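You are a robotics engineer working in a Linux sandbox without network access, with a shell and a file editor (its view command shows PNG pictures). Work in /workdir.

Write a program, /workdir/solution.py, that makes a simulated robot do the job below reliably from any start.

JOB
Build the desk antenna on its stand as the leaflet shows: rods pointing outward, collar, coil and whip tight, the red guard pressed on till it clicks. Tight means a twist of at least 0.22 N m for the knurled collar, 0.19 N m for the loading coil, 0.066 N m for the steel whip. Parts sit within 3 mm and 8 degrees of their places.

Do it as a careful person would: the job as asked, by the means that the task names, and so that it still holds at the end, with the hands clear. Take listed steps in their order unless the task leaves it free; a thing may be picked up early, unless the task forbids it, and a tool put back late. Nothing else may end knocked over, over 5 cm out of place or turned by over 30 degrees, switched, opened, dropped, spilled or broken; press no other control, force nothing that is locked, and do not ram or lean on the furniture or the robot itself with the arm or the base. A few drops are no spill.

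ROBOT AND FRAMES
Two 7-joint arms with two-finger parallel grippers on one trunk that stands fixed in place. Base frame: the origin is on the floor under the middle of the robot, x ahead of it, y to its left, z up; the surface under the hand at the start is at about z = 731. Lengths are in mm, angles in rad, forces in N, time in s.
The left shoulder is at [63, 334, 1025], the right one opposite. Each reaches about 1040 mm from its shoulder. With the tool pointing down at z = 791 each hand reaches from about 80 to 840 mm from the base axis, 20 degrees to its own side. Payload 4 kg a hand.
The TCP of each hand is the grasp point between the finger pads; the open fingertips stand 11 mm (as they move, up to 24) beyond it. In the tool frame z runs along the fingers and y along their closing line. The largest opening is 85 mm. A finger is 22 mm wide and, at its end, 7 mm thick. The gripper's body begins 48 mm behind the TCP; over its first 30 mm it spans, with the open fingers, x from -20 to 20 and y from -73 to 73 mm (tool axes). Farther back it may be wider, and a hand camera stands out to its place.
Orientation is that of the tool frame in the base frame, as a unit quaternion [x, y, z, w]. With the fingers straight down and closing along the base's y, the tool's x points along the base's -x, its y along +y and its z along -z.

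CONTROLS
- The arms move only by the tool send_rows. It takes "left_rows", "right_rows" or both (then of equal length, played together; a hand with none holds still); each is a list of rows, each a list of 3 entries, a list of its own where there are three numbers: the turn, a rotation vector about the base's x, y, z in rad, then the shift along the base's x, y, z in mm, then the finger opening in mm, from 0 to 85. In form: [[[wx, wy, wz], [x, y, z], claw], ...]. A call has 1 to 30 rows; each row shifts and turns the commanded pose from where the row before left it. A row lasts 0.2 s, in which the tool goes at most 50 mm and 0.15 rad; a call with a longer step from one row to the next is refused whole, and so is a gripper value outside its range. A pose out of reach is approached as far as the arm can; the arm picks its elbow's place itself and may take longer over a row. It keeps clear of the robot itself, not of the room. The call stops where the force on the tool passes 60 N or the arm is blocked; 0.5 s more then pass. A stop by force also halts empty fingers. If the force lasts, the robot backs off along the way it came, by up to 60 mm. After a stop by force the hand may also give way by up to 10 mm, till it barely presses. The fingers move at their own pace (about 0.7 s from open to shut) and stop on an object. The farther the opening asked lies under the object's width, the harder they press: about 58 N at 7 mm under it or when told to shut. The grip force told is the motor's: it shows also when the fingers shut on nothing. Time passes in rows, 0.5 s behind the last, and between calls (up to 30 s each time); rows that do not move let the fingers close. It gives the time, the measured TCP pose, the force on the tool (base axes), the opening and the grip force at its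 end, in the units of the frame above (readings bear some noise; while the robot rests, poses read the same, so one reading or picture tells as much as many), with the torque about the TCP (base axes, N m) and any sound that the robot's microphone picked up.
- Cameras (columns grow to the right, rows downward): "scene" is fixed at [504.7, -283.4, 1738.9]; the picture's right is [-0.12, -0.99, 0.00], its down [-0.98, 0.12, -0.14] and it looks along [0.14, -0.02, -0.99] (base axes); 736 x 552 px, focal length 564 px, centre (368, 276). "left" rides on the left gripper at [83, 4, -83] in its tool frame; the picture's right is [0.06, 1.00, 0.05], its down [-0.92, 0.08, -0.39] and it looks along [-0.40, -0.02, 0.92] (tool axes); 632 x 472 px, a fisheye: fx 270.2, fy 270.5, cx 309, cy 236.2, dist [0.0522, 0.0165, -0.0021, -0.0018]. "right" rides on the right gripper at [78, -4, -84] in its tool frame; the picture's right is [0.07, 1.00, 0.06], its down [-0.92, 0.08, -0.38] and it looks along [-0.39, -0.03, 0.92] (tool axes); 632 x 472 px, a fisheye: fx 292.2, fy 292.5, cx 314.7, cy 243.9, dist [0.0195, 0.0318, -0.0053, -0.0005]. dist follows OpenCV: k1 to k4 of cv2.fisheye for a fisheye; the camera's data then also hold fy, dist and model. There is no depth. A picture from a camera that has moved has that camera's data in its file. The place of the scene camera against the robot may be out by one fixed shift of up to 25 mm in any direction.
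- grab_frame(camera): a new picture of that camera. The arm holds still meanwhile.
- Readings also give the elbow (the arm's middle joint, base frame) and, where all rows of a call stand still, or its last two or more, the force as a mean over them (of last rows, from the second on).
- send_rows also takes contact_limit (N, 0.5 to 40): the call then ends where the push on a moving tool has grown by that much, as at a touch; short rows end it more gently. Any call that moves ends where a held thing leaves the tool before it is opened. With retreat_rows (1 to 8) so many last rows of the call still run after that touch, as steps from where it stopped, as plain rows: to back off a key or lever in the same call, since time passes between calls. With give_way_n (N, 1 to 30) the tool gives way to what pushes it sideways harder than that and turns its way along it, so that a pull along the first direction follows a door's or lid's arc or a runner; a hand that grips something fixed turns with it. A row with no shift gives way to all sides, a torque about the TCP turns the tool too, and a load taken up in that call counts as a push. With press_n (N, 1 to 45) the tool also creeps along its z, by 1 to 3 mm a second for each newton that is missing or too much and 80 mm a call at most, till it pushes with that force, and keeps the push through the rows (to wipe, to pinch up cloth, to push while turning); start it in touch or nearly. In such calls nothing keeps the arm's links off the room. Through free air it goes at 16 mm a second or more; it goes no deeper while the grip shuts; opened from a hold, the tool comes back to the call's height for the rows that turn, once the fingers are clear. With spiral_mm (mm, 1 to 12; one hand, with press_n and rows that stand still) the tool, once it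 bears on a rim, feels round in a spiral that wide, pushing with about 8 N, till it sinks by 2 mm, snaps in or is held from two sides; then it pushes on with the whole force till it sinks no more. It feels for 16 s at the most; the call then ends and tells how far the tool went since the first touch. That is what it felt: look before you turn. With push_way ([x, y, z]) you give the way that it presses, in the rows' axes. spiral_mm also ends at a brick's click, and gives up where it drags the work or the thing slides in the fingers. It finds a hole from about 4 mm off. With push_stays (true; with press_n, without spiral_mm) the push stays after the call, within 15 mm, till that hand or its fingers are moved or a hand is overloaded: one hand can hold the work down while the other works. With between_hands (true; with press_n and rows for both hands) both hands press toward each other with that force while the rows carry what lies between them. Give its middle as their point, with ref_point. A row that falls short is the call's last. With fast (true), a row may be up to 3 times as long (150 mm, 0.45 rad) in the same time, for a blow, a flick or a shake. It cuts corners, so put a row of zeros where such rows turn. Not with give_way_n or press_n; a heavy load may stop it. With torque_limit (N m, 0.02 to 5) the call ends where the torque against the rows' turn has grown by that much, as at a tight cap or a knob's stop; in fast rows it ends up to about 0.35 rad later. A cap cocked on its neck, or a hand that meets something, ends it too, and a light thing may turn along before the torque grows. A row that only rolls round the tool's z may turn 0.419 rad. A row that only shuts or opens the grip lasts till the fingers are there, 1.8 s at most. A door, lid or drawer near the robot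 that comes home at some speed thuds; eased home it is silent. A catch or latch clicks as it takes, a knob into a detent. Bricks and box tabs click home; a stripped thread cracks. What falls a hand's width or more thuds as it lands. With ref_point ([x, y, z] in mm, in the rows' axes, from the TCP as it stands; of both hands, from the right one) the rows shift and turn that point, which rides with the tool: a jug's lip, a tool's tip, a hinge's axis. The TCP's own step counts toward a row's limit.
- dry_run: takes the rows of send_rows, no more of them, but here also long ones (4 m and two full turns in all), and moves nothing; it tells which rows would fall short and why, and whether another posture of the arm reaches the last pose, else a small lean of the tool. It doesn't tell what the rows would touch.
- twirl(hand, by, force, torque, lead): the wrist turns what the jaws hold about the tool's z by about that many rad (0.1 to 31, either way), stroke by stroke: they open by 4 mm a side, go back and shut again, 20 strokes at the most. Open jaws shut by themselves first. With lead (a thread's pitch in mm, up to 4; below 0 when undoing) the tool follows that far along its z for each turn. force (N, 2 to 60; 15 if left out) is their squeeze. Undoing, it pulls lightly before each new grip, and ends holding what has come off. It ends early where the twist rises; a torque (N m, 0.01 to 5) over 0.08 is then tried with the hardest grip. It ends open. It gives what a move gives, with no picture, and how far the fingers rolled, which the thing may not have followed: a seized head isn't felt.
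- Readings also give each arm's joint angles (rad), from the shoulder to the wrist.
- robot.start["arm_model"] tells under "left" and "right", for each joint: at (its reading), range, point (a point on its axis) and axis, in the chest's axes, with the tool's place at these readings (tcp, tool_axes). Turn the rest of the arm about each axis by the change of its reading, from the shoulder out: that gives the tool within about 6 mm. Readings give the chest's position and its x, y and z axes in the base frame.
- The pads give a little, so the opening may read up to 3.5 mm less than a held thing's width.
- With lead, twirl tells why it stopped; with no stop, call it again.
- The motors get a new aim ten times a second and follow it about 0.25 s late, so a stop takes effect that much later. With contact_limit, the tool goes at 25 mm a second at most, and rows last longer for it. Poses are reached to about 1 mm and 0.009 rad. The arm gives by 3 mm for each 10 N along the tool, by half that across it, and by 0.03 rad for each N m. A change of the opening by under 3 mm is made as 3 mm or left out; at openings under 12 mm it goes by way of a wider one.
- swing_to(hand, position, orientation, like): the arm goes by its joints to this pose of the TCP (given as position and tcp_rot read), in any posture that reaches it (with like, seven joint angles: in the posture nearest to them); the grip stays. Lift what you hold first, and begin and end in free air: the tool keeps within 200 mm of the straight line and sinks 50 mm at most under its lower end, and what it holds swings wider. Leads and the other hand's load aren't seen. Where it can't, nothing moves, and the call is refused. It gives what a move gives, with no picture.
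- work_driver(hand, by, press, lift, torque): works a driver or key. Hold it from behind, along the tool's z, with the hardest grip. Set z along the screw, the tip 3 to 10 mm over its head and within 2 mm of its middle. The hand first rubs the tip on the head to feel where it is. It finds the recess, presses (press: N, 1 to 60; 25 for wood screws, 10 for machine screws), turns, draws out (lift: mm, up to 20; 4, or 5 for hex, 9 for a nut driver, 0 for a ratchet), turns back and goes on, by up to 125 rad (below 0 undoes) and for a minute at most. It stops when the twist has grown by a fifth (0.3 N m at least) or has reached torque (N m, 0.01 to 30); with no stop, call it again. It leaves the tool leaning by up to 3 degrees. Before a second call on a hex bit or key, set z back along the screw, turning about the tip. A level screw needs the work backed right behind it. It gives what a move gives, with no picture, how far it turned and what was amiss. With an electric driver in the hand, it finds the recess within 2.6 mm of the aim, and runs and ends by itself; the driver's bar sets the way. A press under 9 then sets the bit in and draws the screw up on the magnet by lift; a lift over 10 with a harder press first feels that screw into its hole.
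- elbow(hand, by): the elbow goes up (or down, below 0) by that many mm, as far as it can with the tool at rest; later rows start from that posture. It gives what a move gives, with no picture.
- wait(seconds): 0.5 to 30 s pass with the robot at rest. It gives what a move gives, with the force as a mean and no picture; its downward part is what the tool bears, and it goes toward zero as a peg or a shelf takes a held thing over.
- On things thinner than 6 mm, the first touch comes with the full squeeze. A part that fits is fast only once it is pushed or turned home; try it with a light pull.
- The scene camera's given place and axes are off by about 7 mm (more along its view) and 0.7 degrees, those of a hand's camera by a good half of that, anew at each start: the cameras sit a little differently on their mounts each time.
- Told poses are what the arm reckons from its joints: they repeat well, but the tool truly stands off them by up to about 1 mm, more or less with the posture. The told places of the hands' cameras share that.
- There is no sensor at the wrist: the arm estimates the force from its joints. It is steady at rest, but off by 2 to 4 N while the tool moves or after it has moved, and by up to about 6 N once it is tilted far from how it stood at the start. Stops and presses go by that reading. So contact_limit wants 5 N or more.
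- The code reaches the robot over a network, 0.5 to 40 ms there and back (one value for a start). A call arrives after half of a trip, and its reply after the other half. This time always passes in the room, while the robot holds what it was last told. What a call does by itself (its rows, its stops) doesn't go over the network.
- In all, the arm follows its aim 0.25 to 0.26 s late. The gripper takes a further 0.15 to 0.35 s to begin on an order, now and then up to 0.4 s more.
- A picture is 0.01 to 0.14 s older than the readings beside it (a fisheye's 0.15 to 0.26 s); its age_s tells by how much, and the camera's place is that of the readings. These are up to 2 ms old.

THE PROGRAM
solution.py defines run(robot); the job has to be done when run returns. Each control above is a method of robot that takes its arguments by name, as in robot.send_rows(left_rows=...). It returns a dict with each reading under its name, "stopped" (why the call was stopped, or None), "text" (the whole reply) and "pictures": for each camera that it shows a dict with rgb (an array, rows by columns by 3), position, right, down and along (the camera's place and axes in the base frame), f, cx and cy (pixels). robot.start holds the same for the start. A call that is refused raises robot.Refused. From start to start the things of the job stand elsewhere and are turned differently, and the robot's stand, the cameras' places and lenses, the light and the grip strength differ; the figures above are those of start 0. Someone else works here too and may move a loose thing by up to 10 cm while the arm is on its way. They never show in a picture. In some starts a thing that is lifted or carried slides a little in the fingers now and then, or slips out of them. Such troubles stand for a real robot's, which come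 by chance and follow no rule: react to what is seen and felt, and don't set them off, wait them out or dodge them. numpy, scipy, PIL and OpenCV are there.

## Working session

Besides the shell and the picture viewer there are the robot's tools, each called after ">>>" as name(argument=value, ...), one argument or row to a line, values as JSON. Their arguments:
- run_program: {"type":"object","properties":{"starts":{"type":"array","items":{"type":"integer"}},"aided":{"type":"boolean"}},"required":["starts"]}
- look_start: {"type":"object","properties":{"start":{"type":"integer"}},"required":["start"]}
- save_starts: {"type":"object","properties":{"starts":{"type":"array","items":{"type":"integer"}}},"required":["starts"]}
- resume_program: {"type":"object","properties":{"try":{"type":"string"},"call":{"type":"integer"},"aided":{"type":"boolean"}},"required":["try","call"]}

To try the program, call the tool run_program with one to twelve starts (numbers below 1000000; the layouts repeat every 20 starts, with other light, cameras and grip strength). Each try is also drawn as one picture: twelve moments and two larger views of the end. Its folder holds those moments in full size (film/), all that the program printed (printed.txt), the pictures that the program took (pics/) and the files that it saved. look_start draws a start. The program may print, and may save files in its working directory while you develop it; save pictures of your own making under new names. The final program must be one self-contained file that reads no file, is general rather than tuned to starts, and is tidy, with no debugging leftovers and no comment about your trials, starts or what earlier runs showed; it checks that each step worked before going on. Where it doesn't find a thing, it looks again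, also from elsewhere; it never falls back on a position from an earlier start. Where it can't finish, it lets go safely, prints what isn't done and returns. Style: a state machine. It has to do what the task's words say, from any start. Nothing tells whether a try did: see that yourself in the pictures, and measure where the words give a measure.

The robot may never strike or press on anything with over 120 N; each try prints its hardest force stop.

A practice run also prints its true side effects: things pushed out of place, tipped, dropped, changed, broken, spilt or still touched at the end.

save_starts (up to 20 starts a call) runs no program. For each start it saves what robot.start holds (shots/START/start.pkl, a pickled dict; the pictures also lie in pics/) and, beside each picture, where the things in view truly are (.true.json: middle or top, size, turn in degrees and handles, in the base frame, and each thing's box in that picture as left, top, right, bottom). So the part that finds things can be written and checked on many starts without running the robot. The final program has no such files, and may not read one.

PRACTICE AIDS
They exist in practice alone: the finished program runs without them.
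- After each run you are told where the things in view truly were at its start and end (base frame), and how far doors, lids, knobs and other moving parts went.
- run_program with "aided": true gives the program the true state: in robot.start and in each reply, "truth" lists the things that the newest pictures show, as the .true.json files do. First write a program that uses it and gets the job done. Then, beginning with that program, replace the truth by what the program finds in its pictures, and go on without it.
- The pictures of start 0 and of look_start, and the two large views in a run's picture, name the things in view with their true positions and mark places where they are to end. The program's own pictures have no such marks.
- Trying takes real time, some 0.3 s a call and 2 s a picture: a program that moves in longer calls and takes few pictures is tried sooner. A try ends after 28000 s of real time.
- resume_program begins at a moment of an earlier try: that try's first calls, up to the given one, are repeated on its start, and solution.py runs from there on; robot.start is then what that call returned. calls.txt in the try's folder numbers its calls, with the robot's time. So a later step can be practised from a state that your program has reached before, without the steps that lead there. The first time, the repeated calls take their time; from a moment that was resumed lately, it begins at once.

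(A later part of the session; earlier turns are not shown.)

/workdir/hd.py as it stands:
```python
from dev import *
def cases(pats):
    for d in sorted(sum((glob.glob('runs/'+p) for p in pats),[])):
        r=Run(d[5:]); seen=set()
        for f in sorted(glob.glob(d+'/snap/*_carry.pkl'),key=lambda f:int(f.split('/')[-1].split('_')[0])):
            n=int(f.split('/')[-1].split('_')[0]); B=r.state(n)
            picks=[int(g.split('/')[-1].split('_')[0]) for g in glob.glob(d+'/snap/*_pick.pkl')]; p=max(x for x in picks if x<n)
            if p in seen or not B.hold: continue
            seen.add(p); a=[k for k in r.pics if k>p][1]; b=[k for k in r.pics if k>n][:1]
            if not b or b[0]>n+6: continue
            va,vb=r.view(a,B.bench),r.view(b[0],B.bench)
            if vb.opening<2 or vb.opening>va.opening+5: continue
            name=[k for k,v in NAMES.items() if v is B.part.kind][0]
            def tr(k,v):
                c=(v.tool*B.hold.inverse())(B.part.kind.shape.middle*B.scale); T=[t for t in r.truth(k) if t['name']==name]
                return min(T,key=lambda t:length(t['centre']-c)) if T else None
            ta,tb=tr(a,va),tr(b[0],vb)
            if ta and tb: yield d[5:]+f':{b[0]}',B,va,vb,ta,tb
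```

```bash
cd /workdir && cat src/d_sight.py src/e_find.py
```

```text
# ---------------------------------------------------------------- pictures

TABLE_GREY = 160.0                      # pictures are balanced so that the table has this grey
BENCH_X, BENCH_Y = (250, 960), (-1050, 170)


def within_bench(x, y):
    return (x > BENCH_X[0]) & (x < BENCH_X[1]) & (y > BENCH_Y[0]) & (y < BENCH_Y[1])


def fingertip(opening):
    """How far the fingertips stand beyond the TCP."""
    return 24 - 57 * (1 - math.sqrt(1 - ((opening / 2 - 6) / 57) ** 2))


def finger_boxes(opening):
    tip, half = fingertip(opening), opening / 2
    for side in (-1, 1):
        yield Box([-11, side * half, tip - 38], [11, side * (half + 7.5), tip])
        yield Box([-11, side * half, tip - 38], [11, side * (half + 14), tip - 7])
        yield Box([-19, side * half, tip - 52], [19, side * (half + 32), tip - 34])


@dataclass
class Bench:
    """What has to be measured before anything can be placed."""
    mount: Pose = Pose(np.zeros(3))     # the camera's true pose against its told one
    table: float = 735.0
    scale: float = 1.0


def sample(image, pixels):
    """An image's values between its pixels, for any array of them."""
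    count = pixels.size // 2
    grid = np.zeros((count // 256 + 1, 256, 2), np.float32)
    grid.reshape(-1, 2)[:count] = pixels.reshape(-1, 2)
    values = cv2.remap(image, grid, None, cv2.INTER_LINEAR, borderMode=cv2.BORDER_REPLICATE)
    return values.reshape(-1, *image.shape[2:])[:count].reshape(pixels.shape[:-1] + image.shape[2:])


def grain_of(rgb):
    """The direction of a picture's edges as a doubled angle, of length 0 (none) to 1 (sharp)."""
    soft = cv2.GaussianBlur(rgb, (0, 0), 0.6)
    dx, dy = (cv2.Sobel(soft, cv2.CV_32F, i, 1 - i, scale=1 / 8) for i in (1, 0))
    doubled = np.dstack([(dx * dx - dy * dy).sum(2), 2 * (dx * dy).sum(2)])
    power = (dx * dx + dy * dy).sum(2)
    return doubled / (0.5 * power + 0.5 * cv2.dilate(power, np.ones((3, 3))) + 60)[..., None]


class View:
    """A picture of the hand's fisheye camera."""

    def __init__(self, picture, tool, opening, bench):
        self.told = Pose(np.array(picture['position'], float),
                         np.array([picture['right'], picture['down'], picture['along']], float).T)
        self.tool, self.opening, self.bench = tool, opening, bench
        self.focal = np.array([picture['f'], picture['fy']])
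        self.centre = np.array([picture['cx'], picture['cy']])
        self.bend = np.r_[np.array(picture['dist'])[::-1], 1.0]
        self.rgb = np.asarray(picture['rgb'], np.float32)
        self.masked_for = None
        black = np.linalg.norm(np.argwhere(self.rgb[:100].max(-1) < 6)[:, ::-1] - self.centre, axis=1)
        self.lens_radius = int(np.percentile(np.r_[black[black > 290], 340], 2))
        self.rgb *= TABLE_GREY / self.table_colour()

    def table_colour(self):
        pixels = np.argwhere(self.clear[::8, ::8])[:, ::-1] * 8
        x, y, _ = self.on_level(pixels, self.bench.table).T
        colours = self.rgb[pixels[:, 1], pixels[:, 0]]
        inside = within_bench(x, y)
        colours = colours[inside] if inside.sum() > 100 else colours
        brightness = colours.sum(1)
        return np.median(colours[brightness > 0.6 * np.percentile(brightness, 70)], 0) + 1e-3

    def on_level(self, pixels, z):
        rays, origin = self.rays(pixels), self.camera.p
        return origin + rays * (z - origin[2]) / np.minimum(rays[..., 2:], -1e-3)

    @property
    def camera(self):
        return self.told * self.bench.mount

    def project(self, points):
        camera = self.camera
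        v = (points - camera.p) @ camera.R
        r = np.hypot(v[..., 0], v[..., 1]) + 1e-9
        angle = np.minimum(np.arctan2(r, v[..., 2]), 1.6)
        return self.centre + self.focal * v[..., :2] * (angle * np.polyval(self.bend, angle ** 2) / r)[..., None]

    def rays(self, pixels):
        v = (pixels - self.centre) / self.focal
        r = np.linalg.norm(v, axis=-1, keepdims=True) + 1e-9
        table = np.linspace(0, 1.6, 200)
        angle = np.interp(r, table * np.polyval(self.bend, table ** 2), table)
        return np.concatenate([v / r * np.sin(angle), np.cos(angle)], -1) @ self.camera.R.T

    @property
    def clear(self):
        """1 where the room shows, 0 on the fingers and beyond the lens's circle."""
        if self.masked_for is not self.bench.mount:
            self.masked_for = self.bench.mount
            mask = np.zeros(self.rgb.shape[:2], np.uint8)
            cv2.circle(mask, tuple(map(int, self.centre)), self.lens_radius, 1, -1)
            for box in (*finger_boxes(self.opening), Box([-20, -75, -75], [20, 0, -48]), Box([-20, 0, -75], [20, 75, -48])):
                outline = self.project(self.tool(np.vstack([joined(box.creases(6))[0], box.lattice((), 1)])))
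                cv2.fillConvexPoly(mask, cv2.convexHull(outline.astype(np.int32)), 0)
            self.mask = cv2.erode(mask, np.ones((9, 9), np.uint8), borderValue=0)
        return self.mask

    def without(self, things):
        """The same picture with some things blanked out, as they hide what is behind them."""
        mask = self.clear.copy()
        for thing in things:
            for solid in thing.kind.shape.solids:
                outline = self.project(thing.pose(joined(solid.skin(4))[0] * self.bench.scale))
                outline = cv2.convexHull(np.round(outline).astype(np.int32))
                cv2.fillConvexPoly(mask, outline, 0)
                cv2.polylines(mask, [outline], True, 0, 5)
        other = copy.copy(self)
        other.mask = mask
        return other

    def eye(self, thing):
        """The camera's place in the frame of a thing's model."""
        return thing.pose.inverse()(self.camera.p) / self.bench.scale

    def edges(self, thing):
        """A thing's visible edges: points in the room, their pixels, and the normals there."""
        points, along = thing.kind.shape.edges(self.eye(thing))
        points = thing.pose(points * self.bench.scale)
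        pixels = self.project(points)
        tangents = self.project(points + 0.1 * along @ thing.pose.R.T) - pixels
        keep = sample(self.clear, pixels) > 0
        return points[keep], pixels[keep], unit(tangents[keep])[:, ::-1] * [1, -1]

    def contrast(self, pixels, normals, offsets):
        """The strength of the picture's edges across the normals, at offsets along them."""
        spots = pixels[:, None] + normals[:, None] * offsets[:, None]
        across, beside = 0.6 * normals[:, None], normals[:, None, ::-1] * [1, -1]
        ahead = sum(sample(self.rgb, spots + across + k * beside) for k in (-1, 0, 1)) / 3
        behind = sum(sample(self.rgb, spots - across + k * beside) for k in (-1, 0, 1)) / 3
        return np.linalg.norm(ahead - behind, axis=-1)

    def nearest_edges(self, pixels, normals, reach):
        """Offsets along the normals to the picture's edges, and how much each counts."""
        offsets = np.arange(-math.ceil(2 * reach) - 1, math.ceil(2 * reach) + 2) / 2
        strength = self.contrast(pixels, normals, offsets)
        before, here, after = strength[:, :-2], strength[:, 1:-1], strength[:, 2:]
        merit = (here >= before) * (here > after) * here ** 0.7 * np.exp(-(offsets[1:-1] / reach) ** 2)
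        best = np.arange(len(pixels)), merit.argmax(1)
        a, b, c = before[best], here[best], after[best]
        offset = offsets[1:-1][best[1]] + np.clip(0.25 * (c - a) / (2 * b - a - c + 1e-6), -0.5, 0.5)
        return offset, (merit[best] > 0) * b ** 2 / (b ** 2 + 25 ** 2)

    @cached_property
    def grain(self):
        return grain_of(self.rgb)

    @cached_property
    def bare(self):
        """1 where the picture shows the bare table: the wide, smooth, grey area."""
        shade = np.log(cv2.GaussianBlur(self.rgb, (0, 0), 1.0) + 12)
        slope = np.sqrt(sum((cv2.Sobel(shade, cv2.CV_32F, i, 1 - i, scale=1 / 8) ** 2).mean(2) for i in (0, 1)))
        plain = (np.ptp(shade, axis=2) < 0.14) & (self.rgb.max(2) > 0.55 * TABLE_GREY) & (self.clear > 0)
        smooth = cv2.erode((plain & (slope < 0.022)).astype(np.uint8), np.ones((5, 5), np.uint8))
        count, labels = cv2.connectedComponents(smooth, connectivity=4)
        pixels = np.argwhere(smooth[::4, ::4]) * 4
        x, y, _ = self.on_level(pixels[:, ::-1], self.bench.table).T
        areas = 16 * np.bincount(labels[tuple(pixels[within_bench(x, y)].T)], minlength=count)
        return cv2.dilate((areas > 9000)[labels].astype(np.uint8), np.ones((5, 5), np.uint8))

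    def agreement(self, thing, shifts=np.zeros((1, 2)), share=0.6):
        """How well the picture shows the thing, for each shift in pixels; None if less than a share of it is in view."""
        shape, eye = thing.kind.shape, self.eye(thing)
        if sample(self.clear, self.project(thing.pose(shape.skin[::9] * self.bench.scale))).mean() < share:
            return None
        _, pixels, normals = self.edges(thing)
        if len(pixels) < 8:
            return None
        doubled = np.stack([normals[:, 0] ** 2 - normals[:, 1] ** 2, 2 * normals[:, 0] * normals[:, 1]], 1)
        score = np.maximum((sample(self.grain, pixels + shifts[:, None]) * doubled).sum(2).mean(1), 0)
        points, colours = shape.faces(eye)
        pixels = self.project(thing.pose(points * self.bench.scale))
        clear = sample(self.clear, pixels) > 0
        for colour in set(colours[clear]):
            chosen = clear & (colours == colour)
            seen = sample(self.rgb, pixels[chosen] + shifts[:, None])
            score *= (likeness(colour, seen).mean(1) + 0.02) ** (0.7 * chosen.sum() / clear.sum())
        return score


def ramp(value, zero, one):
    return np.clip((value - zero) / (one - zero), 0, 1)


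HUES = {'yellow': (78, 25), 'copper': (45, 30), 'wound': (36, 40), 'red': (8, 45), 'blue': (-140, 50)}


def likeness(colour, rgb):
    """How far balanced pixels are of a named colour, from 0 to 1."""
    red, green, blue = np.moveaxis(np.log(rgb + 12), -1, 0)
    chroma, value = np.hypot(red - green, green - blue), rgb.max(-1) / TABLE_GREY
    if colour in HUES:
        hue, spread = HUES[colour]
        off = wrap(np.arctan2(green - blue, red - green) - hue * DEG) / (spread * DEG)
        return ramp(chroma, 0.15, 0.45) * np.exp(-off ** 4)
    shade = {'black': ramp(value, 0.75, 0.5), 'grey': ramp(value, 0.25, 0.45) * ramp(value, 1.05, 0.8),
             'pale': ramp(value, 0.4, 1.0), 'steel': ramp(abs(value - 1), 0.05, 0.4) * ramp(value, 0.2, 0.5)}
    return ramp(chroma, 0.4, 0.2) * shade[colour]


# ---------------------------------------------------------------- fitting models to pictures

ON_TABLE = np.eye(6)[[0, 1, 5]]     # freedoms as rows of shift and turn
UPRIGHT = np.eye(6)[[0, 1, 2, 5]]
ANYHOW = np.eye(6)
RISING, SPINNING = np.eye(6)[[2]], np.eye(6)[[5]]
COARSE, FINE = (8, 5, 3, 2, 1.5), (3, 2, 1.5)


def edge_terms(view, thing, reach):
    """Edge points, the pixels that each moves by per mm, the pixels it should move by, and weights."""
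    points, pixels, normals = view.edges(thing)
    if len(points) < 8:
        return None
    offsets, weights = view.nearest_edges(pixels, normals, reach)
    rates = np.stack([((view.project(points + 0.05 * e) - pixels) * normals).sum(1) / 0.05 for e in np.eye(3)], 1)
    return points, rates, offsets, weights


def robust_step(jacobian, offsets, weights, reach, stiffness):
    step = np.zeros(jacobian.shape[1])
    for width in np.geomspace(reach, max(0.2 * reach, 0.45), 5):
        w = weights / (1 + ((offsets - jacobian @ step) / width) ** 2) ** 2
        step = np.linalg.solve((jacobian.T * w) @ jacobian + np.diag(stiffness), (jacobian.T * w) @ offsets)
    return step


def twist_rates(points, rates, about):
    return np.hstack([rates, np.cross(points - about, rates)])


def moved(pose, twist, about):
    return pose.turned(turn(twist[3:]), about).shifted(twist[:3])


def fit_together(things, sights, freedoms, reaches, about=None):
    """Moves things as one body, within some freedoms, till their edges lie on those of their pictures."""
    stiffness = 0.1 + 30 * np.linalg.norm(freedoms[:, 3:], axis=1)
    for reach in reaches:
        terms = [edge_terms(view, thing, reach) for thing, views in zip(things, sights) for view in views]
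        if any(terms):
            points, rates, offsets, weights = joined(filter(None, terms))
            pivot = points.mean(0) if about is None else about
            step = robust_step(twist_rates(points, rates, pivot) @ freedoms.T, offsets, weights, reach, stiffness)
            for thing in things:
                thing.pose = moved(thing.pose, step @ freedoms, pivot)


def fit(thing, views, freedoms, reaches=COARSE, about=None):
    fit_together([thing], [views], freedoms, reaches, about)
    return thing


def calibrate(bench, things, views, reaches, mount=True):
    """Fits the camera's mounting, the table's height, the kit's size and the things' places together."""
    stiffness = np.r_[[0.2] * 3, [2e4] * 3, 0.1, 1e3, np.tile([0.1, 0.1, 30], len(things))]
    stiffness[:6] += 0 if mount else 1e12
    for reach in reaches:
        blocks = [(np.zeros((1, len(stiffness))), np.zeros(1), np.zeros(1))]
        for view in views:
            camera = view.camera
            for i, thing in enumerate(things):
                terms = edge_terms(view, thing, reach)
                if terms:
                    points, rates, offsets, weights = terms
                    rows = np.zeros((len(points), len(stiffness)))
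                    rows[:, :6] = -twist_rates(points, rates, camera.p) @ np.kron(np.eye(2), camera.R)
                    rows[:, 6] = rates[:, 2]
                    rows[:, 7] = (rates * (points - thing.pose.p)).sum(1) / bench.scale
                    rows[:, 7] += rates[:, 2] * (thing.pose.p[2] - bench.table) / bench.scale
                    rows[:, 8 + 3 * i:11 + 3 * i] = twist_rates(points, rates, thing.pose.p) @ ON_TABLE.T
                    blocks.append((rows, offsets, weights))
        step = robust_step(*joined(blocks), reach, stiffness)
        for thing, own in zip(things, step[8:].reshape(-1, 3)):
            rise = step[6] + step[7] * (thing.pose.p[2] - bench.table) / bench.scale
            thing.pose = moved(thing.pose, own @ ON_TABLE, thing.pose.p).shifted(rise * EZ)
        bench.mount = bench.mount * Pose(step[:3], turn(step[3:6]))
        bench.table += step[6]
        bench.scale += step[7]


# ---------------------------------------------------------------- finding things

def match(thing, views, share=0.6):
    """The pictures' mean agreement with a thing; near pictures count more."""
    scores = [(view.agreement(thing, share=share), length(view.camera.p - thing.pose.p) ** -2) for view in views]
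    scores = [(score[0], weight) for score, weight in scores if score is not None]
    return sum(s * w for s, w in scores) / sum(w for _, w in scores) if scores else 0.0


def nearest_views(views, point, count):
    showing = [view for view in views if sample(view.clear, view.project(point[None]))[0]]
    return sorted(showing, key=lambda view: length(view.camera.p - point))[:count]


def ring_response(rgb, radius):
    x, y = np.meshgrid(*[np.arange(-radius - 3, radius + 4, dtype=np.float32)] * 2)
    ring = np.exp(-((np.hypot(x, y) - radius) / 1.2) ** 2) / (x * x + y * y + 1e-3) / (4 * math.pi * radius)
    grain = grain_of(rgb)
    return cv2.filter2D(grain[..., 0], -1, ring * (x * x - y * y)) + cv2.filter2D(grain[..., 1], -1, ring * 2 * x * y)


def blobs(kind, view, allowed, count):
    """Pixels where a blob of a kind's colour and size shows over an allowed place."""
    bench = view.bench
    cell = kind.size * bench.scale / 7
    x, y = np.meshgrid(*(np.arange(low - 100, high + 100, cell, np.float32) for low, high in (BENCH_X, BENCH_Y)))
    points = np.dstack([x, y, np.full(x.shape, bench.table + kind.height * bench.scale)])
    steep = unit(view.camera.p - points)[..., 2] > 0.6
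    if not steep.any():
        return np.zeros((0, 2))
    window = np.ix_(steep.any(1), steep.any(0))
    points = points[window]
    pixels = view.project(points)
    rgb, clear = sample(view.rgb, pixels), (sample(view.clear, pixels) * steep[window]).astype(np.float32)
    colour = likeness(kind.colour, rgb).astype(np.float32) * clear
    inner, outer = (cv2.GaussianBlur(colour, (0, 0), sigma) / (cv2.GaussianBlur(clear, (0, 0), sigma) + 1e-3)
                    for sigma in (4, 8))
    response = inner - outer if kind.colour in HUES else ring_response(rgb, 7) * inner
    peaks = (response == cv2.dilate(response, np.ones((9, 9)))) & (response > 0.04) & (clear > 0)
    peaks[peaks] = allowed(points[peaks])
    return pixels[peaks][np.argsort(-response[peaks])[:count]]


def resting(kind, up, yaw, bench):
    """The pose of a thing that lies at the base frame's axis with its side 'up' on top."""
    R = turn(yaw * EZ) @ (turn(math.pi * EY) if up[2] < -0.9 else turn_onto(up, EZ))
    return Pose((bench.table - bench.scale * (kind.shape.hull @ R[2]).min()) * EZ, R)


def yaws(kind, up):
    if abs(up[2]) > 0.9 and kind.folds == 0:
        return [0.0]
    reach = np.linalg.norm(np.cross(kind.shape.hull - kind.height * EZ, up), axis=1).max()
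    period = 2 * math.pi / (kind.folds if abs(up[2]) > 0.9 else 1)
    return np.linspace(0, period, 2 * math.ceil(period / min(0.3, 5 / reach) / 2), endpoint=False)


def guesses(kind, view, pixel, ups, height=0.0, count=2):
    """The resting poses that explain a blob best, on the table or higher up with their middle at a height."""
    bench, scored = view.bench, []
    spread = (5 + 0.2 * kind.size) * view.focal[0] / length(view.on_level(pixel, bench.table) - view.camera.p)
    shifts = np.dstack(np.meshgrid(*[np.linspace(-spread, spread, 11)] * 2)).reshape(-1, 2)
    for up in ups:
        for yaw in yaws(kind, up):
            pose = resting(kind, up, yaw, bench)
            middle = pose(kind.height * bench.scale * EZ)
            z = max(middle[2], height)
            scores = view.agreement(Thing(kind, pose.shifted(view.on_level(pixel, z) - middle)), shifts)
            if scores is not None:
                place = view.on_level(pixel + shifts[scores.argmax()], z)
                scored.append((scores.max(), Thing(kind, pose.shifted(place - middle))))
    return sorted(scored, key=lambda pair: -pair[0])[:count]


def middle_of(thing, bench):
    return thing.pose(thing.kind.height * bench.scale * EZ)


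def detect(kind, views, ups, allowed, count=5):
    """Things of a kind that rest on the table, with their matches, the best first."""
    bench, found = views[0].bench, []
    seeds = [(view, pixel, view.on_level(pixel, bench.table + kind.height * bench.scale))
             for view in views for pixel in blobs(kind, view, allowed, count)]
    tried = []
    for view, pixel, place in sorted(seeds, key=lambda seed: length(seed[2] - seed[0].camera.p)):
        if sum(length(place - other) < 4 + kind.size / 2 for other in tried) >= 2:
            continue
        near = nearest_views(views, place, 4)
        for score, thing in guesses(kind, view, pixel, ups):
            tried.append(place)
            if score > 0.15:
                fit(thing, near, ON_TABLE, (4, 2.5, 1.5))
                found.append((match(thing, near) * (1 if len(near) > 1 else 0.7), thing))
    return distinct(found, bench)


def reversed_copy(thing, bench):
    """A lying thing turned end for end about the middle of its body."""
    return Thing(thing.kind, thing.pose.turned(turn(math.pi * thing.pose.R[:, 0]), middle_of(thing, bench)))


def outline_match(thing, views):
    """How well the red in the pictures fills the outline of a convex thing."""
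    scores = []
    for view in views:
        outline = view.project(thing.pose(thing.kind.shape.hull * view.bench.scale))
        corner = outline.min(0) - 5
        columns, rows = (4 * (outline.max(0) + 5 - corner)).astype(int)
        inside = cv2.fillConvexPoly(np.zeros((rows, columns), np.uint8),
                                    cv2.convexHull(np.round(4 * (outline - corner)).astype(np.int32)), 1)
        rgb = sample(view.rgb, corner + np.dstack(np.meshgrid(np.arange(columns), np.arange(rows))) / 4)
        redness = (rgb[..., 0] - rgb[..., 1]) / (rgb[..., 0] + 20)
        scores.append(np.corrcoef(inside.ravel(), redness.ravel())[0, 1])
    return float(np.mean(scores))


def stud_match(thing, views):
    """How rough the picture that sees the coil most from its side is where the stud should be."""
    view = min(views, key=lambda view: abs(unit(view.eye(thing) - 48 * EZ)[2]))
    stud = thing.pose(COIL.shape.skin[COIL.shape.skin[:, 2] > 47] * view.bench.scale)
    return float(np.linalg.norm(sample(view.grain, view.project(stud)), axis=1).mean()) + 2 * match(thing, views)


def orient(thing, views, freedoms):
    """Fits a round part both ways round, and keeps the way that the pictures show."""
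    both = [fit(one, views, freedoms) for one in (reversed_copy(thing, views[0].bench), thing)]
    judge = {GUARD: outline_match, COIL: stud_match}.get(thing.kind, match) if abs(thing.pose.R[2, 2]) < 0.7 else match
    thing.pose = max(both, key=lambda one: judge(one, views)).pose


def rests(kind):
    """The sides of a thing that may be on top."""
    return {FULL_HOLDER: [EZ], WHIP: [EZ, EX], COIL: [EZ, EX], ROD: [EZ, EY, -EY, -EZ, EX]}.get(kind, [EZ, EX, -EZ])


def detect_anywhere(kind, views, known):
    """Things of a kind in any pose, from blobs of the first picture that the others show too, but for known things."""
    view, bench, found = views[0], views[0].bench, []
    alike = [thing for thing in known if thing.kind.colour == kind.colour or {thing.kind, kind} < {SLEEVE, COIL, GUARD}]
    pixels = [blobs(kind, one.without(alike), lambda points: points[:, 0] > 0, 6) for one in views]
    for pixel in pixels[0]:
        points = np.array([view.on_level(pixel, bench.table + height) for height in range(3, 220, 3)])
        misses = [np.linalg.norm(other.project(points)[:, None] - theirs, axis=2).min(1)
                  for other, theirs in zip(views[1:], pixels[1:]) if len(theirs)]
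        support = sum(np.exp(-(miss / (3 + 0.3 * kind.size)) ** 2) for miss in misses) - (points[:, 2] - bench.table) / 700
        if support.max() < 0.3:
            continue
        point = points[support.argmax()]
        for score, thing in guesses(kind, view, pixel, rests(kind), point[2], 3):
            if score > 0.12:
                found.append((match(fit(thing, views, ANYHOW, (5, 3, 2)), views), thing))
    return [pair for pair in distinct(found + [(1.0, thing) for thing in alike], bench) if pair[1] not in alike]


def settle_pose(thing, views):
    """Finds a part's pose in close pictures, and returns the match."""
    bench, kind = views[0].bench, thing.kind
    middle = middle_of(thing, bench)
    options = [Thing(kind, thing.pose)]
    options += [one for view in views for _, one in guesses(kind, view, view.project(middle), rests(kind), middle[2])]
    best = max((fit(one, views, ANYHOW, (10, 7, *COARSE[1:])) for one in options), key=lambda one: match(one, views))
    if kind not in (ROD, WHIP):
        orient(best, views, ANYHOW)
    if kind.folds == 0 and abs(best.pose.R[2, 2]) < 0.99:
        best.pose = best.pose * Pose(np.zeros(3), turn(bearing(best.pose.R[2]) * EZ))
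    up = max([EX, EY, EZ, -EX, -EY, -EZ], key=lambda side: side @ best.pose.R[2])
    if angle_between(up, best.pose.R[2]) < 8 * DEG:
        flat = Thing(kind, best.pose.turned(turn_onto(best.pose.R @ up, EZ), middle_of(best, bench)))
        above = flat.pose(kind.shape.hull * bench.scale)[:, 2].min() - bench.table
        flat.pose = flat.pose.shifted(-above * (above < 3) * EZ)
        fit(flat, views, ON_TABLE if above < 3 else UPRIGHT, FINE)
        best = flat if match(flat, views) > 0.88 * match(best, views) else best
    thing.pose = best.pose
    return match(thing, views)


def find_stand(views):
    """The stand, with a first measure of the table's height and the kit's size; None if it is not there."""
    bench, best = views[0].bench, (0.8 * SEEN, None, Bench())
    seeds = [(length(view.on_level(pixel, bench.table) - view.camera.p), view.on_level(pixel, bench.table + STAND.height))
             for view in views for pixel in blobs(STAND, view, lambda points: within_bench(points[:, 0], points[:, 1]), 2)]
    places = distinct([(-far, Thing(STAND, Pose(place - STAND.height * EZ))) for far, place in seeds], bench)
    for _, stand in places:
        vars(bench).update(vars(Bench()))
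        near = nearest_views(views, stand.pose.p, 5)
        if len(near) > 1:
            calibrate(bench, [stand], near, (14, 10, 7, 4, 3), mount=False)
            if 0.85 < bench.scale < 1.15 and match(stand, near) > best[0]:
                best = match(stand, near), stand, copy.copy(bench)
    vars(bench).update(vars(best[2]))
    return best[1]


def square_up(stand, views):
    """Finds how the square on the post is turned."""
    near = nearest_views(views, stand.pose(84 * EZ), 8)
    options = [Thing(STAND, Pose(stand.pose.p, turn(yaw * DEG * EZ))) for yaw in range(0, 90, 6)]
    stand.pose = fit(max(options, key=lambda one: match(one, near)), near, ON_TABLE, (2, 1.5, 1.5)).pose


def distinct(found, bench):
    kept = []
    for score, thing in sorted(found, key=lambda pair: -pair[0]):
        if all(length(middle_of(thing, bench) - middle_of(other, bench)) > thing.kind.size for _, other in kept):
            kept.append((score, thing))
    return kept
```

```bash
cd /workdir && cat src/b_shapes.py devtail.py dev.py build.sh lg.sh sh.sh
```

```text
# ---------------------------------------------------------------- solid models

class Cone:
    """A cylinder or frustum along the z axis of its frame."""

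    def __init__(self, z0, z1, r0, r1=None, colour=None, rims=(0, 1), frame=Pose(np.zeros(3))):
        self.z = np.array([z0, z1], float)
        self.r = np.array([r0, r0 if r1 is None else r1], float)
        self.colour, self.rims, self.frame = colour, rims, frame
        self.slope = (self.r[1] - self.r[0]) / (z1 - z0)

    def holds(self, points, margin):
        x, y, z = np.moveaxis((points - self.frame.p) @ self.frame.R, -1, 0)
        radius = self.r[0] + self.slope * (z - self.z[0]) + margin
        return (z > self.z[0] - margin) & (z < self.z[1] + margin) & (x * x + y * y < radius ** 2)

    @staticmethod
    def ring(radius, step):
        a = np.linspace(0, 2 * math.pi, max(8, 4 * round(math.pi * radius / step / 2)), endpoint=False)
        return np.stack([np.cos(a), np.sin(a), 0 * a], 1)

    def creases(self, step):
        for end in self.rims:
            out = self.ring(self.r[end], step)
            yield self.frame(out * self.r[end] + EZ * self.z[end]), np.cross(EZ, out) @ self.frame.R.T

    def outlines(self, eye, step):
        eye = (eye - self.frame.p) @ self.frame.R
        cosine = (self.r[0] + self.slope * (eye[2] - self.z[0])) / (math.hypot(*eye[:2]) + 1e-9)
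        count = int((self.z[1] - self.z[0]) / step)
        if abs(cosine) < 0.98 and count:
            for side in (-1, 1):
                out = level(bearing(eye) + side * math.acos(cosine))
                a, b = self.frame(np.outer(self.r, out) + np.outer(self.z, EZ))
                yield a + np.outer((np.arange(count) + 0.5) / count, b - a), np.tile(unit(b - a), (count, 1))

    def skin(self, step):
        for t in np.linspace(0.05, 0.95, int((self.z[1] - self.z[0]) / step) + 2):
            z, r = self.z @ [1 - t, t], self.r @ [1 - t, t]
            out = self.ring(r, step)
            yield self.frame(out * r + EZ * z), unit(out - EZ * self.slope) @ self.frame.R.T
        for end, sign in ((0, -1), (1, 1)):
            for r in np.arange(self.r[end] - 1.2, 0, -step):
                out = self.ring(r, step)
                yield self.frame(out * r + EZ * self.z[end]), np.tile(sign * self.frame.R[:, 2], (len(out), 1))


class Box:
    def __init__(self, low, high, colour=None, sharp=True):
        self.low, self.high = np.minimum(low, high).astype(float), np.maximum(low, high).astype(float)
        self.colour, self.sharp = colour, sharp

    def holds(self, points, margin):
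        return ((points > self.low - margin) & (points < self.high + margin)).all(-1)

    def ticks(self, axis, step):
        count = max(2, int((self.high[axis] - self.low[axis]) / step))
        return np.linspace(self.low[axis] + 1.5, self.high[axis] - 1.5, count)

    def lattice(self, free, step):
        ticks = [self.ticks(i, step) if i in free else [self.low[i], self.high[i]] for i in range(3)]
        return np.stack(np.meshgrid(*ticks), -1).reshape(-1, 3)

    def creases(self, step):
        for axis in range(3 * self.sharp):
            points = self.lattice([axis], step)
            yield points, np.tile(np.eye(3)[axis], (len(points), 1))

    def outlines(self, eye, step):
        return ()

    def skin(self, step):
        for axis in range(3):
            points = self.lattice({0, 1, 2} - {axis}, step)
            yield points, np.outer(np.where(points[:, axis] > self.low[axis], 1.0, -1.0), np.eye(3)[axis])


def joined(pairs):
    pairs = list(pairs)
    return tuple(np.concatenate(column) for column in zip(*pairs))


class Shape:
    """Solids less cavities, at the nominal size."""

    def __init__(self, solids, cavities=(), step=2.0):
        self.solids, self.cavities, self.step = solids, cavities, step
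        points, along = joined(pair for s in (*solids, *cavities) for pair in s.creases(step))
        real = ~self.hollow(points, -0.3)
        self.creases = points[real], along[real]
        points, normals, colours = joined((p, n, np.full(len(p), s.colour or '', 'U8'))
                                          for s in solids for p, n in s.skin(1.5 * step))
        real = ~self.hollow(points, 0.3) & ~self.holds(points + 0.3 * normals, 0)
        self.skin, self.normals, self.colours = points[real], normals[real], colours[real]
        self.hull = np.vstack([self.skin, self.creases[0]])
        self.low, self.high = self.hull.min(0), self.hull.max(0)
        self.middle = (self.low + self.high) / 2
        self.radius = float(np.linalg.norm(self.hull - self.middle, axis=1).max())
        self.marks = np.cumsum(0.7 * 1.1 ** np.arange(40))
        self.marks = self.marks[self.marks < 2 * self.radius]

    def hollow(self, points, margin):
        inside = np.zeros(points.shape[:-1], bool)
        for cavity in self.cavities:
            inside |= cavity.holds(points, margin)
        return inside

    def holds(self, points, margin):
        return np.any([s.holds(points, margin) for s in self.solids], 0) & ~self.hollow(points, 0.01 - margin)

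    def in_sight(self, points, eye):
        rays = points[:, None] + unit(eye - points)[:, None] * self.marks[:, None]
        return ~self.holds(rays, -0.08).any(1)

    def edges(self, eye):
        """Points and directions of the edges that show from the eye."""
        points, along = joined([self.creases, *(pair for s in self.solids for pair in s.outlines(eye, self.step))])
        seen = self.in_sight(points, eye)
        return points[seen], along[seen]

    def faces(self, eye, count=80):
        """Some coloured surface points that show from the eye, with their colours."""
        chosen = np.flatnonzero(((unit(eye - self.skin) * self.normals).sum(1) > 0.45) & (self.colours != ''))
        chosen = chosen[::len(chosen) // count + 1]
        chosen = chosen[self.in_sight(self.skin[chosen], eye)]
        return self.skin[chosen], self.colours[chosen]




# ======== development only
import sys,time,pickle,traceback,os
np.set_printoptions(suppress=True,precision=1,linewidth=200)
_run=run
TN={'stand':'antenna stand','sleeve':'copper sleeve','hub':'cross hub','rod':'radial rod','disc':'clamp disc','collar':'knurled collar','insulator':'insulator','coil':'loading coil','whip':'steel whip','guard':'tip guard'}
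class Spy:
    def __init__(s,r):
        s.r=r; s.start=r.start; s.Refused=r.Refused; s.n=0; s.truth=r.start.get('truth') or []; s.f=open('replies.pkl','wb'); s.keep('start',{},r.start)
    def keep(s,name,k,a):
        a=dict(a); a['pictures']={c:{x:y for x,y in p.items() if x!='rgb'} for c,p in (a.get('pictures') or {}).items()}; pickle.dump((name,k,a),s.f); s.f.flush()
    B=rel=None
    def watch(s,a):
        B=s.B
        if not(B and B.hold): s.rel=None; return ''
        T=[x for x in s.truth if x['name']==TN[B.part.kind.name]]
        if not T: return ''
        tool=Pose(np.array(a['right_position']),Rotation.from_quat(a['right_tcp_rot']).as_matrix()); c=(tool*B.hold.inverse())(B.part.kind.shape.middle*B.scale)
        x=min(T,key=lambda x:length(x['centre']-c)); rel=tool.inverse()(x['centre']); out=f"| z{x['foot_top_z'][0]:.0f} y{x['yaw']:.0f} t{x['tilt']}"
        if s.rel is None or B.arm.asked>0: s.rel=rel
        elif length(rel-s.rel)>2: out+=f"\n! SLID {B.part.kind.name} call {s.n} {tool.R@(rel-s.rel)} t{x['tilt']}"; s.rel=rel
        return out
    def __getattr__(s,name):
        def call(**k):
            s.n+=1
            try: a=getattr(s.r,name)(**k)
            except s.Refused as e: print('  #',s.n,name,'REFUSED',e); s.keep(name,k,{'refused':str(e)}); raise
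            s.keep(name,k,a)
            if name=='grab_frame': s.truth=a.get('truth') or []; print('  #',s.n,'pic')
            elif name=='dry_run':
                if any('would fall short' in x for x in a): print('  #',s.n,'SHORT',a['text'][29:200])
            else:
                s.truth=a.get('truth') or []
                o={x:y for x,y in k.items() if not x.endswith('rows') and x!='push_way'}
                ex={x[:30]:y for x,y in a.items() if not x.startswith(('left_','right_','chest','stopped','stops')) and 'joints allow' not in x and x not in('text','pictures','truth','clock')}
                if 'left_rows' in k: print('  #',s.n,'LEFT',len(k['left_rows']),o,a['left_position'],a['left_ft_force'],a['left_joint angles'],'RF',a['right_ft_force'],a['stopped'],ex); return a
                print('  #',s.n,a['clock'],len(k.get('right_rows',())),*[f'{x[:7]}={y}' for x,y in o.items()],np.array(a['right_position']),'F',np.array(a['right_ft_force']),'T',a['right_wrist_torque'][2],'w',a['right_grip_width'],int(a['right_grip_force']),'q',np.array(a['right_joint angles'])[[2,4,5,6]],(a['stopped'] or '').replace('(right hand)','').split(';')[0][:110],ex or '',s.watch(a))
            return a
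        return call
def verr(B,t):
    c=t.pose(t.kind.shape.middle*B.scale); T=[x for x in B.arm.robot.truth if x['name']==TN.get(t.kind.name)]
    if not T: return ''
    x=min(T,key=lambda x:length(x['centre']-c)); return f"{t.kind.name[:4]}{c-x['centre']} y{x['yaw']:.0f} t{x['tilt']}"
def wrapm(name,after=None):
    f=getattr(Builder,name)
    def g(B,*a,**k):
        B.arm.robot.B=B
        state=name.upper() in State.__members__
        if state:
            print('>',name,B.step.kind.name,'call',B.arm.robot.n,'cpu',round(time.process_time()),'wall',round(time.time()-T0))
            if B.stand is not None and B.room.things[1:]: snap(B,name)
        r=f(B,*a,**k)
        if after: print('=',name,after(B,r))
        return r
    setattr(Builder,name,g)
class P_(pickle.Pickler):
    def persistent_id(s,o):
        if isinstance(o,Kind): return [k for k,v in globals().items() if v is o][0]
        if isinstance(o,type) and globals().get(o.__name__) is o and o.__module__==__name__: return o.__name__
class U_(pickle.Unpickler):
    def persistent_load(s,i): return globals()[i]
def snap(B,name):
    os.makedirs('snap',exist_ok=True)
    if getattr(B,'_cl',None)!=id(B.room.clutter): B._cl=id(B.room.clutter); np.savez_compressed('snap/room.npz',c=B.room.clutter,b=B.room.bare)
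    d={k:v for k,v in vars(B).items() if k not in('arm','helper','room','views','_cl') and not isinstance(v,View)}
    P_(open(f'snap/{B.arm.robot.n}_{name}.pkl','wb')).dump((d,B.room.things,B.arm.asked))
def unsnap(B,f):
    d,things,asked=U_(open(f,'rb')).load(); vars(B.bench).update(vars(d.pop('bench'))); vars(B).update(d); B.room.things=things; B.arm.asked=asked
    z=np.load(os.path.dirname(f)+'/room.npz'); B.room.clutter,B.room.bare=z['c'],z['b']
def held(B): return verr(B,Thing(B.part.kind,B.held_pose())) if B.hold else ''
AFTER={'survey':lambda B,r:(round(B.bench.table,1),round(B.scale,3),verr(B,B.stand)),
 'calibrate':lambda B,r:(B.bench.mount.p,round(B.bench.table,1),round(B.scale,3),verr(B,B.stand)),
 'find':lambda B,r:f"{B.bench.mount.p} {B.bench.table:.1f} {B.scale:.3f} yaw {bearing(B.stand.pose.R[:,0])/DEG:.1f} "+' '.join(f'{t.kind.name[:4]}{t.pose.p[:2].astype(int)}{match(t,nearest_views(B.views,t.pose.p,4)):.2f}' for t in B.room.things),
 'choose':lambda B,r:B.part and B.plan and f"{B.part.kind.name} {B.part.pose.p} mount={B.mounting} cost {B.plan.cost:.1f} lean {length(lean_of(B.part.pose*B.plan.hold))/DEG:.0f}>{length(lean_of(B.plan.targets[0]*B.plan.hold))/DEG:.0f} open+{B.plan.opening-B.plan.width:.0f}",
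 'update_hold':lambda B,r:f"{B.hold.p-B.plan.hold.p} {held(B)}",
 'steady':lambda B,r:f"{len(B.helper.way_back)} {B.helper.arm.tool.p} z{10*B.helper.arm.tool.R[:,2]} x{10*B.helper.arm.tool.R[:,0]} F{B.helper.arm.force} q{B.helper.arm.reading('joint angles')}",
 'locate_stand':lambda B,r:f"{r} {B.stand.pose.p} {verr(B,B.stand)} "+(f"hub {B.mounted[1].pose.p} {bearing(B.mounted[1].pose.R[:,0])/DEG:.1f} {verr(B,B.mounted[1])}" if B.step.kind is ROD else ''),
 'lower':lambda B,r:f'above {r:.1f} {B.held_pose().p}',
 'twist_on_opening':lambda B,r:f'{r:.3f} spin {B.arm.spin/DEG:.0f} above {B.above:.1f} {held(B)} {verr(B,B.stand)}',
 'stroke':lambda B,r:np.array(r)/DEG,
 'examine':lambda B,r:r,
 'search':lambda B,r:B.part and f'{B.part.pose.p} up {B.part.pose.R[2]*10} {verr(B,B.part)}',
 'release':lambda B,r:' '.join(verr(B,t) for t in [B.stand]+[t for t in B.mounted[:-1] if t.kind in(COLLAR,COIL)]+B.mounted[-1:])}
for _n in {s.name.lower() for s in State}-{'done'}|set(AFTER):
    if hasattr(Builder,_n): wrapm(_n,AFTER.get(_n))
_match=match
def match(t,views):
    r=_match(t,views); who=sys._getframe(1).f_code.co_name
    if who in('pick','in_place','tell_ends','calibrate'): print('   match',who,t.kind.name,round(float(r),2))
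    return r
RESUME=None
def run(robot):
    global T0
    T0=time.time(); out=sys.stdout; sys.stdout=open('log.txt','w',buffering=1)
    spy=Spy(robot)
    if RESUME:
        n,name=os.path.basename(RESUME)[:-4].split('_',1); spy.n=int(n)
        def survey(B): unsnap(B,RESUME); return State[name.upper()]
        Builder.survey=survey
    try: _run(spy)
    except Exception: traceback.print_exc(file=sys.stdout)
    finally: sys.stdout=out
    print(open('log.txt').read().splitlines()[-1][:150])
import os
os.environ['OMP_NUM_THREADS']=os.environ['OPENBLAS_NUM_THREADS']='1'
from prod import *
import pickle,glob,time,sys
np.set_printoptions(suppress=True,precision=2,linewidth=170)
NAMES={'antenna stand':STAND,'copper sleeve':SLEEVE,'cross hub':HUB,'radial rod':ROD,'clamp disc':DISC,'knurled collar':COLLAR,'insulator':INSULATOR,'loading coil':COIL,'steel whip':WHIP,'tip guard':GUARD}
def loadview(f,bench):
    p,l=pickle.load(open(f,'rb'))[:2]
    v=View(p,Pose(np.array(l['right_position']),Rotation.from_quat(l['right_tcp_rot']).as_matrix()),l['right_grip_width'],bench); v.name=f.split('/')[-1][:-4]; return v
def views_of(run,bench,pat='*'): return [loadview(f,bench) for f in sorted(glob.glob(f'runs/{run}/p*_{pat}.pkl'))]
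def truth_things(T):
    st=[t for t in T if t['name']=='antenna stand'][0]; Z=st['foot_top_z'][0]; s=st['size'][2]/162; out=[]
    for t in T:
        k=NAMES.get(t['name'])
        if not k: continue
        c=np.array(t['centre'],float); R=turn(EZ*t['yaw']*DEG)
        if t['tilt']>45: R=R@turn(EY*90*DEG); p=c-R[:,2]*k.shape.high[2]*s/2; p[2]=Z+k.shape.high[0]*s
        else:
            p=np.array([c[0],c[1],Z+(6*s if k is WHIP else 0)])
            if k is ROD: p-=45*s*R[:,0]
        out.append(Thing(k,Pose(p,R)))
    return out,Z,s
def overlay(v,things,centre,half,size=300,dots=True):
    c=v.project(np.array(centre)); h=half*v.focal[0]/length(centre-v.camera.p); k=size/2/h
    M=np.array([[k,0,size/2-k*c[0]],[0,k,size/2-k*c[1]]]); im=cv2.warpAffine(np.clip(v.rgb,0,255).astype(np.uint8),M,(size,size),flags=cv2.INTER_CUBIC)
    for t in things if dots else ():
        for u in v.edges(t)[1]:
            q=M@[*u,1]; cv2.circle(im,(int(q[0]*16),int(q[1]*16)),14,(0,255,0),-1,cv2.LINE_AA,4)
    return im
def sheet(f,ims,cols):
    ims=list(ims); ims+=[ims[0]*0]*(-len(ims)%cols)
    cv2.imwrite(f,np.vstack([np.hstack(ims[i:i+cols]) for i in range(0,len(ims),cols)])[...,::-1])
KINDS={k.name:k for k in (*NAMES.values(),HOLDER)}
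def cal(n):
    (p,R,z,s),th=pickle.load(open(f'v/cal{n}.pkl','rb')); b=Bench(Pose(p,R),z,s)
    return b,[Thing(KINDS[k],Pose(p,R)) for k,p,R in th],views_of(f'011_start{n}',b)
def rectify(v,frame,ra,rb,ppm,gain=1,grid=10):
    u=np.arange(ra[0],ra[1],1/ppm);w=np.arange(rb[1],rb[0],-1/ppm)
    X=frame(np.stack([*np.meshgrid(u,w),np.zeros((len(w),len(u)))],-1))
    im=np.clip(gain*sample(v.rgb,v.project(X)),0,255).astype(np.uint8)
    if grid:
        for g in range(int(np.ceil(ra[0]/grid))*grid,int(ra[1]),grid): im[::5,int(round((g-ra[0])*ppm))]=(0,255,255) if g else (255,0,0)
        for g in range(int(np.floor(rb[1]/grid))*grid,int(rb[0]),-grid): im[int(round((rb[1]-g)*ppm)),::5]=(0,255,255) if g else (255,0,0)
    return im
class Run:
    def __init__(s,name):
        s.dir='runs/'+name; s.calls=[]; f=open(s.dir+'/replies.pkl','rb')
        while True:
            try: s.calls.append(pickle.load(f))
            except Exception: break
        import re; m=re.search(r"^RESUME='.*/(\d+)_",open(s.dir+'/solution.py').read(),re.M); s.off=int(m.group(1)) if m else 0
        s.calls=[None]*s.off+s.calls
        g=[i for i,c in enumerate(s.calls) if c and c[0]=='grab_frame']; fs=sorted(glob.glob(s.dir+'/pics/*_right.png'),key=lambda f:int(f.split('/')[-1].split('_')[0]))
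        s.pics=dict(zip(g,fs[len(fs)-len(g):]))
    def state(s,n):
        fs=sorted(glob.glob(s.dir+'/snap/*.pkl'),key=lambda f:(int(f.split('/')[-1].split('_')[0]),os.path.getmtime(f))); f=[f for f in fs if int(f.split('/')[-1].split('_')[0])<=n][-1]
        class U(pickle.Unpickler):
            def persistent_load(u,i): return globals()[i]
        d,things,asked=U(open(f,'rb')).load()
        class R: start=[c for c in s.calls[:n+1] if c and 'right_position' in c[2]][-1][2]
        R.dry_run=lambda *a,**k:{}
        B=Builder(R()); vars(B.bench).update(vars(d.pop('bench'))); vars(B).update(d); B.room.things=things; B.arm.asked=asked
        z=np.load(s.dir+'/snap/room.npz'); B.room.clutter,B.room.bare=z['c'],z['b']; return B
    def view(s,n,bench):
        p=dict(s.calls[n][2]['pictures']['right']); p['rgb']=cv2.imread(s.pics[n])[...,::-1]
        l=[c for c in s.calls[:n+1] if c and 'right_position' in c[2]][-1][2]
        return View(p,Pose(np.array(l['right_position']),Rotation.from_quat(l['right_tcp_rot']).as_matrix()),l['right_grip_width'],bench)
    def truth(s,n): return s.calls[n][2].get('truth') or []
def whole(v,things=(),k=1.0):
    im=np.clip(v.rgb,0,255).astype(np.uint8); im=cv2.resize(im,None,fx=k,fy=k,interpolation=cv2.INTER_AREA)
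    for t in things:
        for u in v.edges(t)[1]: cv2.circle(im,(int(u[0]*16*k),int(u[1]*16*k)),8,(0,255,0),-1,cv2.LINE_AA,4)
    return im
#!/bin/sh
# build.sh -> prod.py ; build.sh dev [snapfile] -> solution.py with logging (optionally resuming) ; build.sh final -> solution.py = prod.py
cd /workdir; cat src/[a-z]_*.py > prod.py
[ "$1" = dev ] && cat prod.py devtail.py > solution.py
[ -n "$2" ] && echo "RESUME='/workdir/$2'" >> solution.py
[ "$1" = final ] && cp prod.py solution.py
python3 -c "import prod,solution"
#!/bin/sh
# short digest of runs
for d in "$@"; do echo "== $d $(grep -c 'in place$' $d/log.txt) placed; $(grep '^>' $d/log.txt | tail -1)"; grep -v -e '^  #' -e '^[>=]' -e 'in place$' -e '   match' $d/log.txt | cut -c1-150 | uniq -c | sed 's/^ *1 //' | tail -${N:-14}; done
#!/bin/sh
# sh.sh run from to : log lines between two call numbers
awk -v a=$2 -v b=$3 '/^  # /{n=$2} n>=a && n<=b' runs/$1/log.txt | sed -e 's/q \[[^]]*\]//' -e 's/ cpu.*//' -e 's/  */ /g' -e 's/stopped in row/@/' -e 's/the force on the tool changed by as much as was asked/touch/' | cut -c1-${W:-170}
```

```bash
cd /workdir && cat t13.py; cat ed.py; ls runs | tail -20; ls runs/014_start4/snap | sort -n | head -20
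```

```text
from hd import *
ims=[]; n=0
for name,B,va,vb,ta,tb in cases(['013*','014*']):
    true=np.array(tb['centre'])-vb.tool(va.tool.inverse()(ta['centre']))
    if length(true)>2.5 or tb['tilt']>2 or name in('013_start2:126',) or B.part.kind in (GUARD,):
        print(name,B.part.kind.name,true.round(1),tb['tilt'])
        for v in (va,vb): ims+=[overlay(v,[Thing(B.part.kind,v.tool*B.hold.inverse())],v.tool(20*EZ),36,190,v is va)]
sheet('v/a.png',ims,8)
def sub(f,*pairs):
    f='/workdir/src/'+f if '/' not in f else f; s=open(f).read()
    for a,b in zip(pairs[::2],pairs[1::2]):
        if isinstance(a,tuple):
            assert s.count(a[0])==1,(s.count(a[0]),a[0]); i=s.index(a[0]); j=s.index(a[1],i+1) if a[1] else len(s); s=s[:i]+b+s[j:]
        else:
            assert s.count(a)==1,(s.count(a),a); s=s.replace(a,b)
    open(f,'w').write(s)
009_start10
010_start10
011_start1
011_start15
011_start2
011_start3
011_start4
011_start9
012_start10
013_start2
013_start3
013_start9
014_start1
014_start10
014_start2
014_start3
014_start4
014_start5
014_start7
014_start9
room.npz
44_choose.pkl
50_pick.pkl
56_recover.pkl
58_search.pkl
79_choose.pkl
79_pick.pkl
88_carry.pkl
93_insert.pkl
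95_release.pkl
98_choose.pkl
98_pick.pkl
106_carry.pkl
114_insert.pkl
116_release.pkl
119_choose.pkl
119_pick.pkl
128_carry.pkl
132_insert.pkl
133_release.pkl
```

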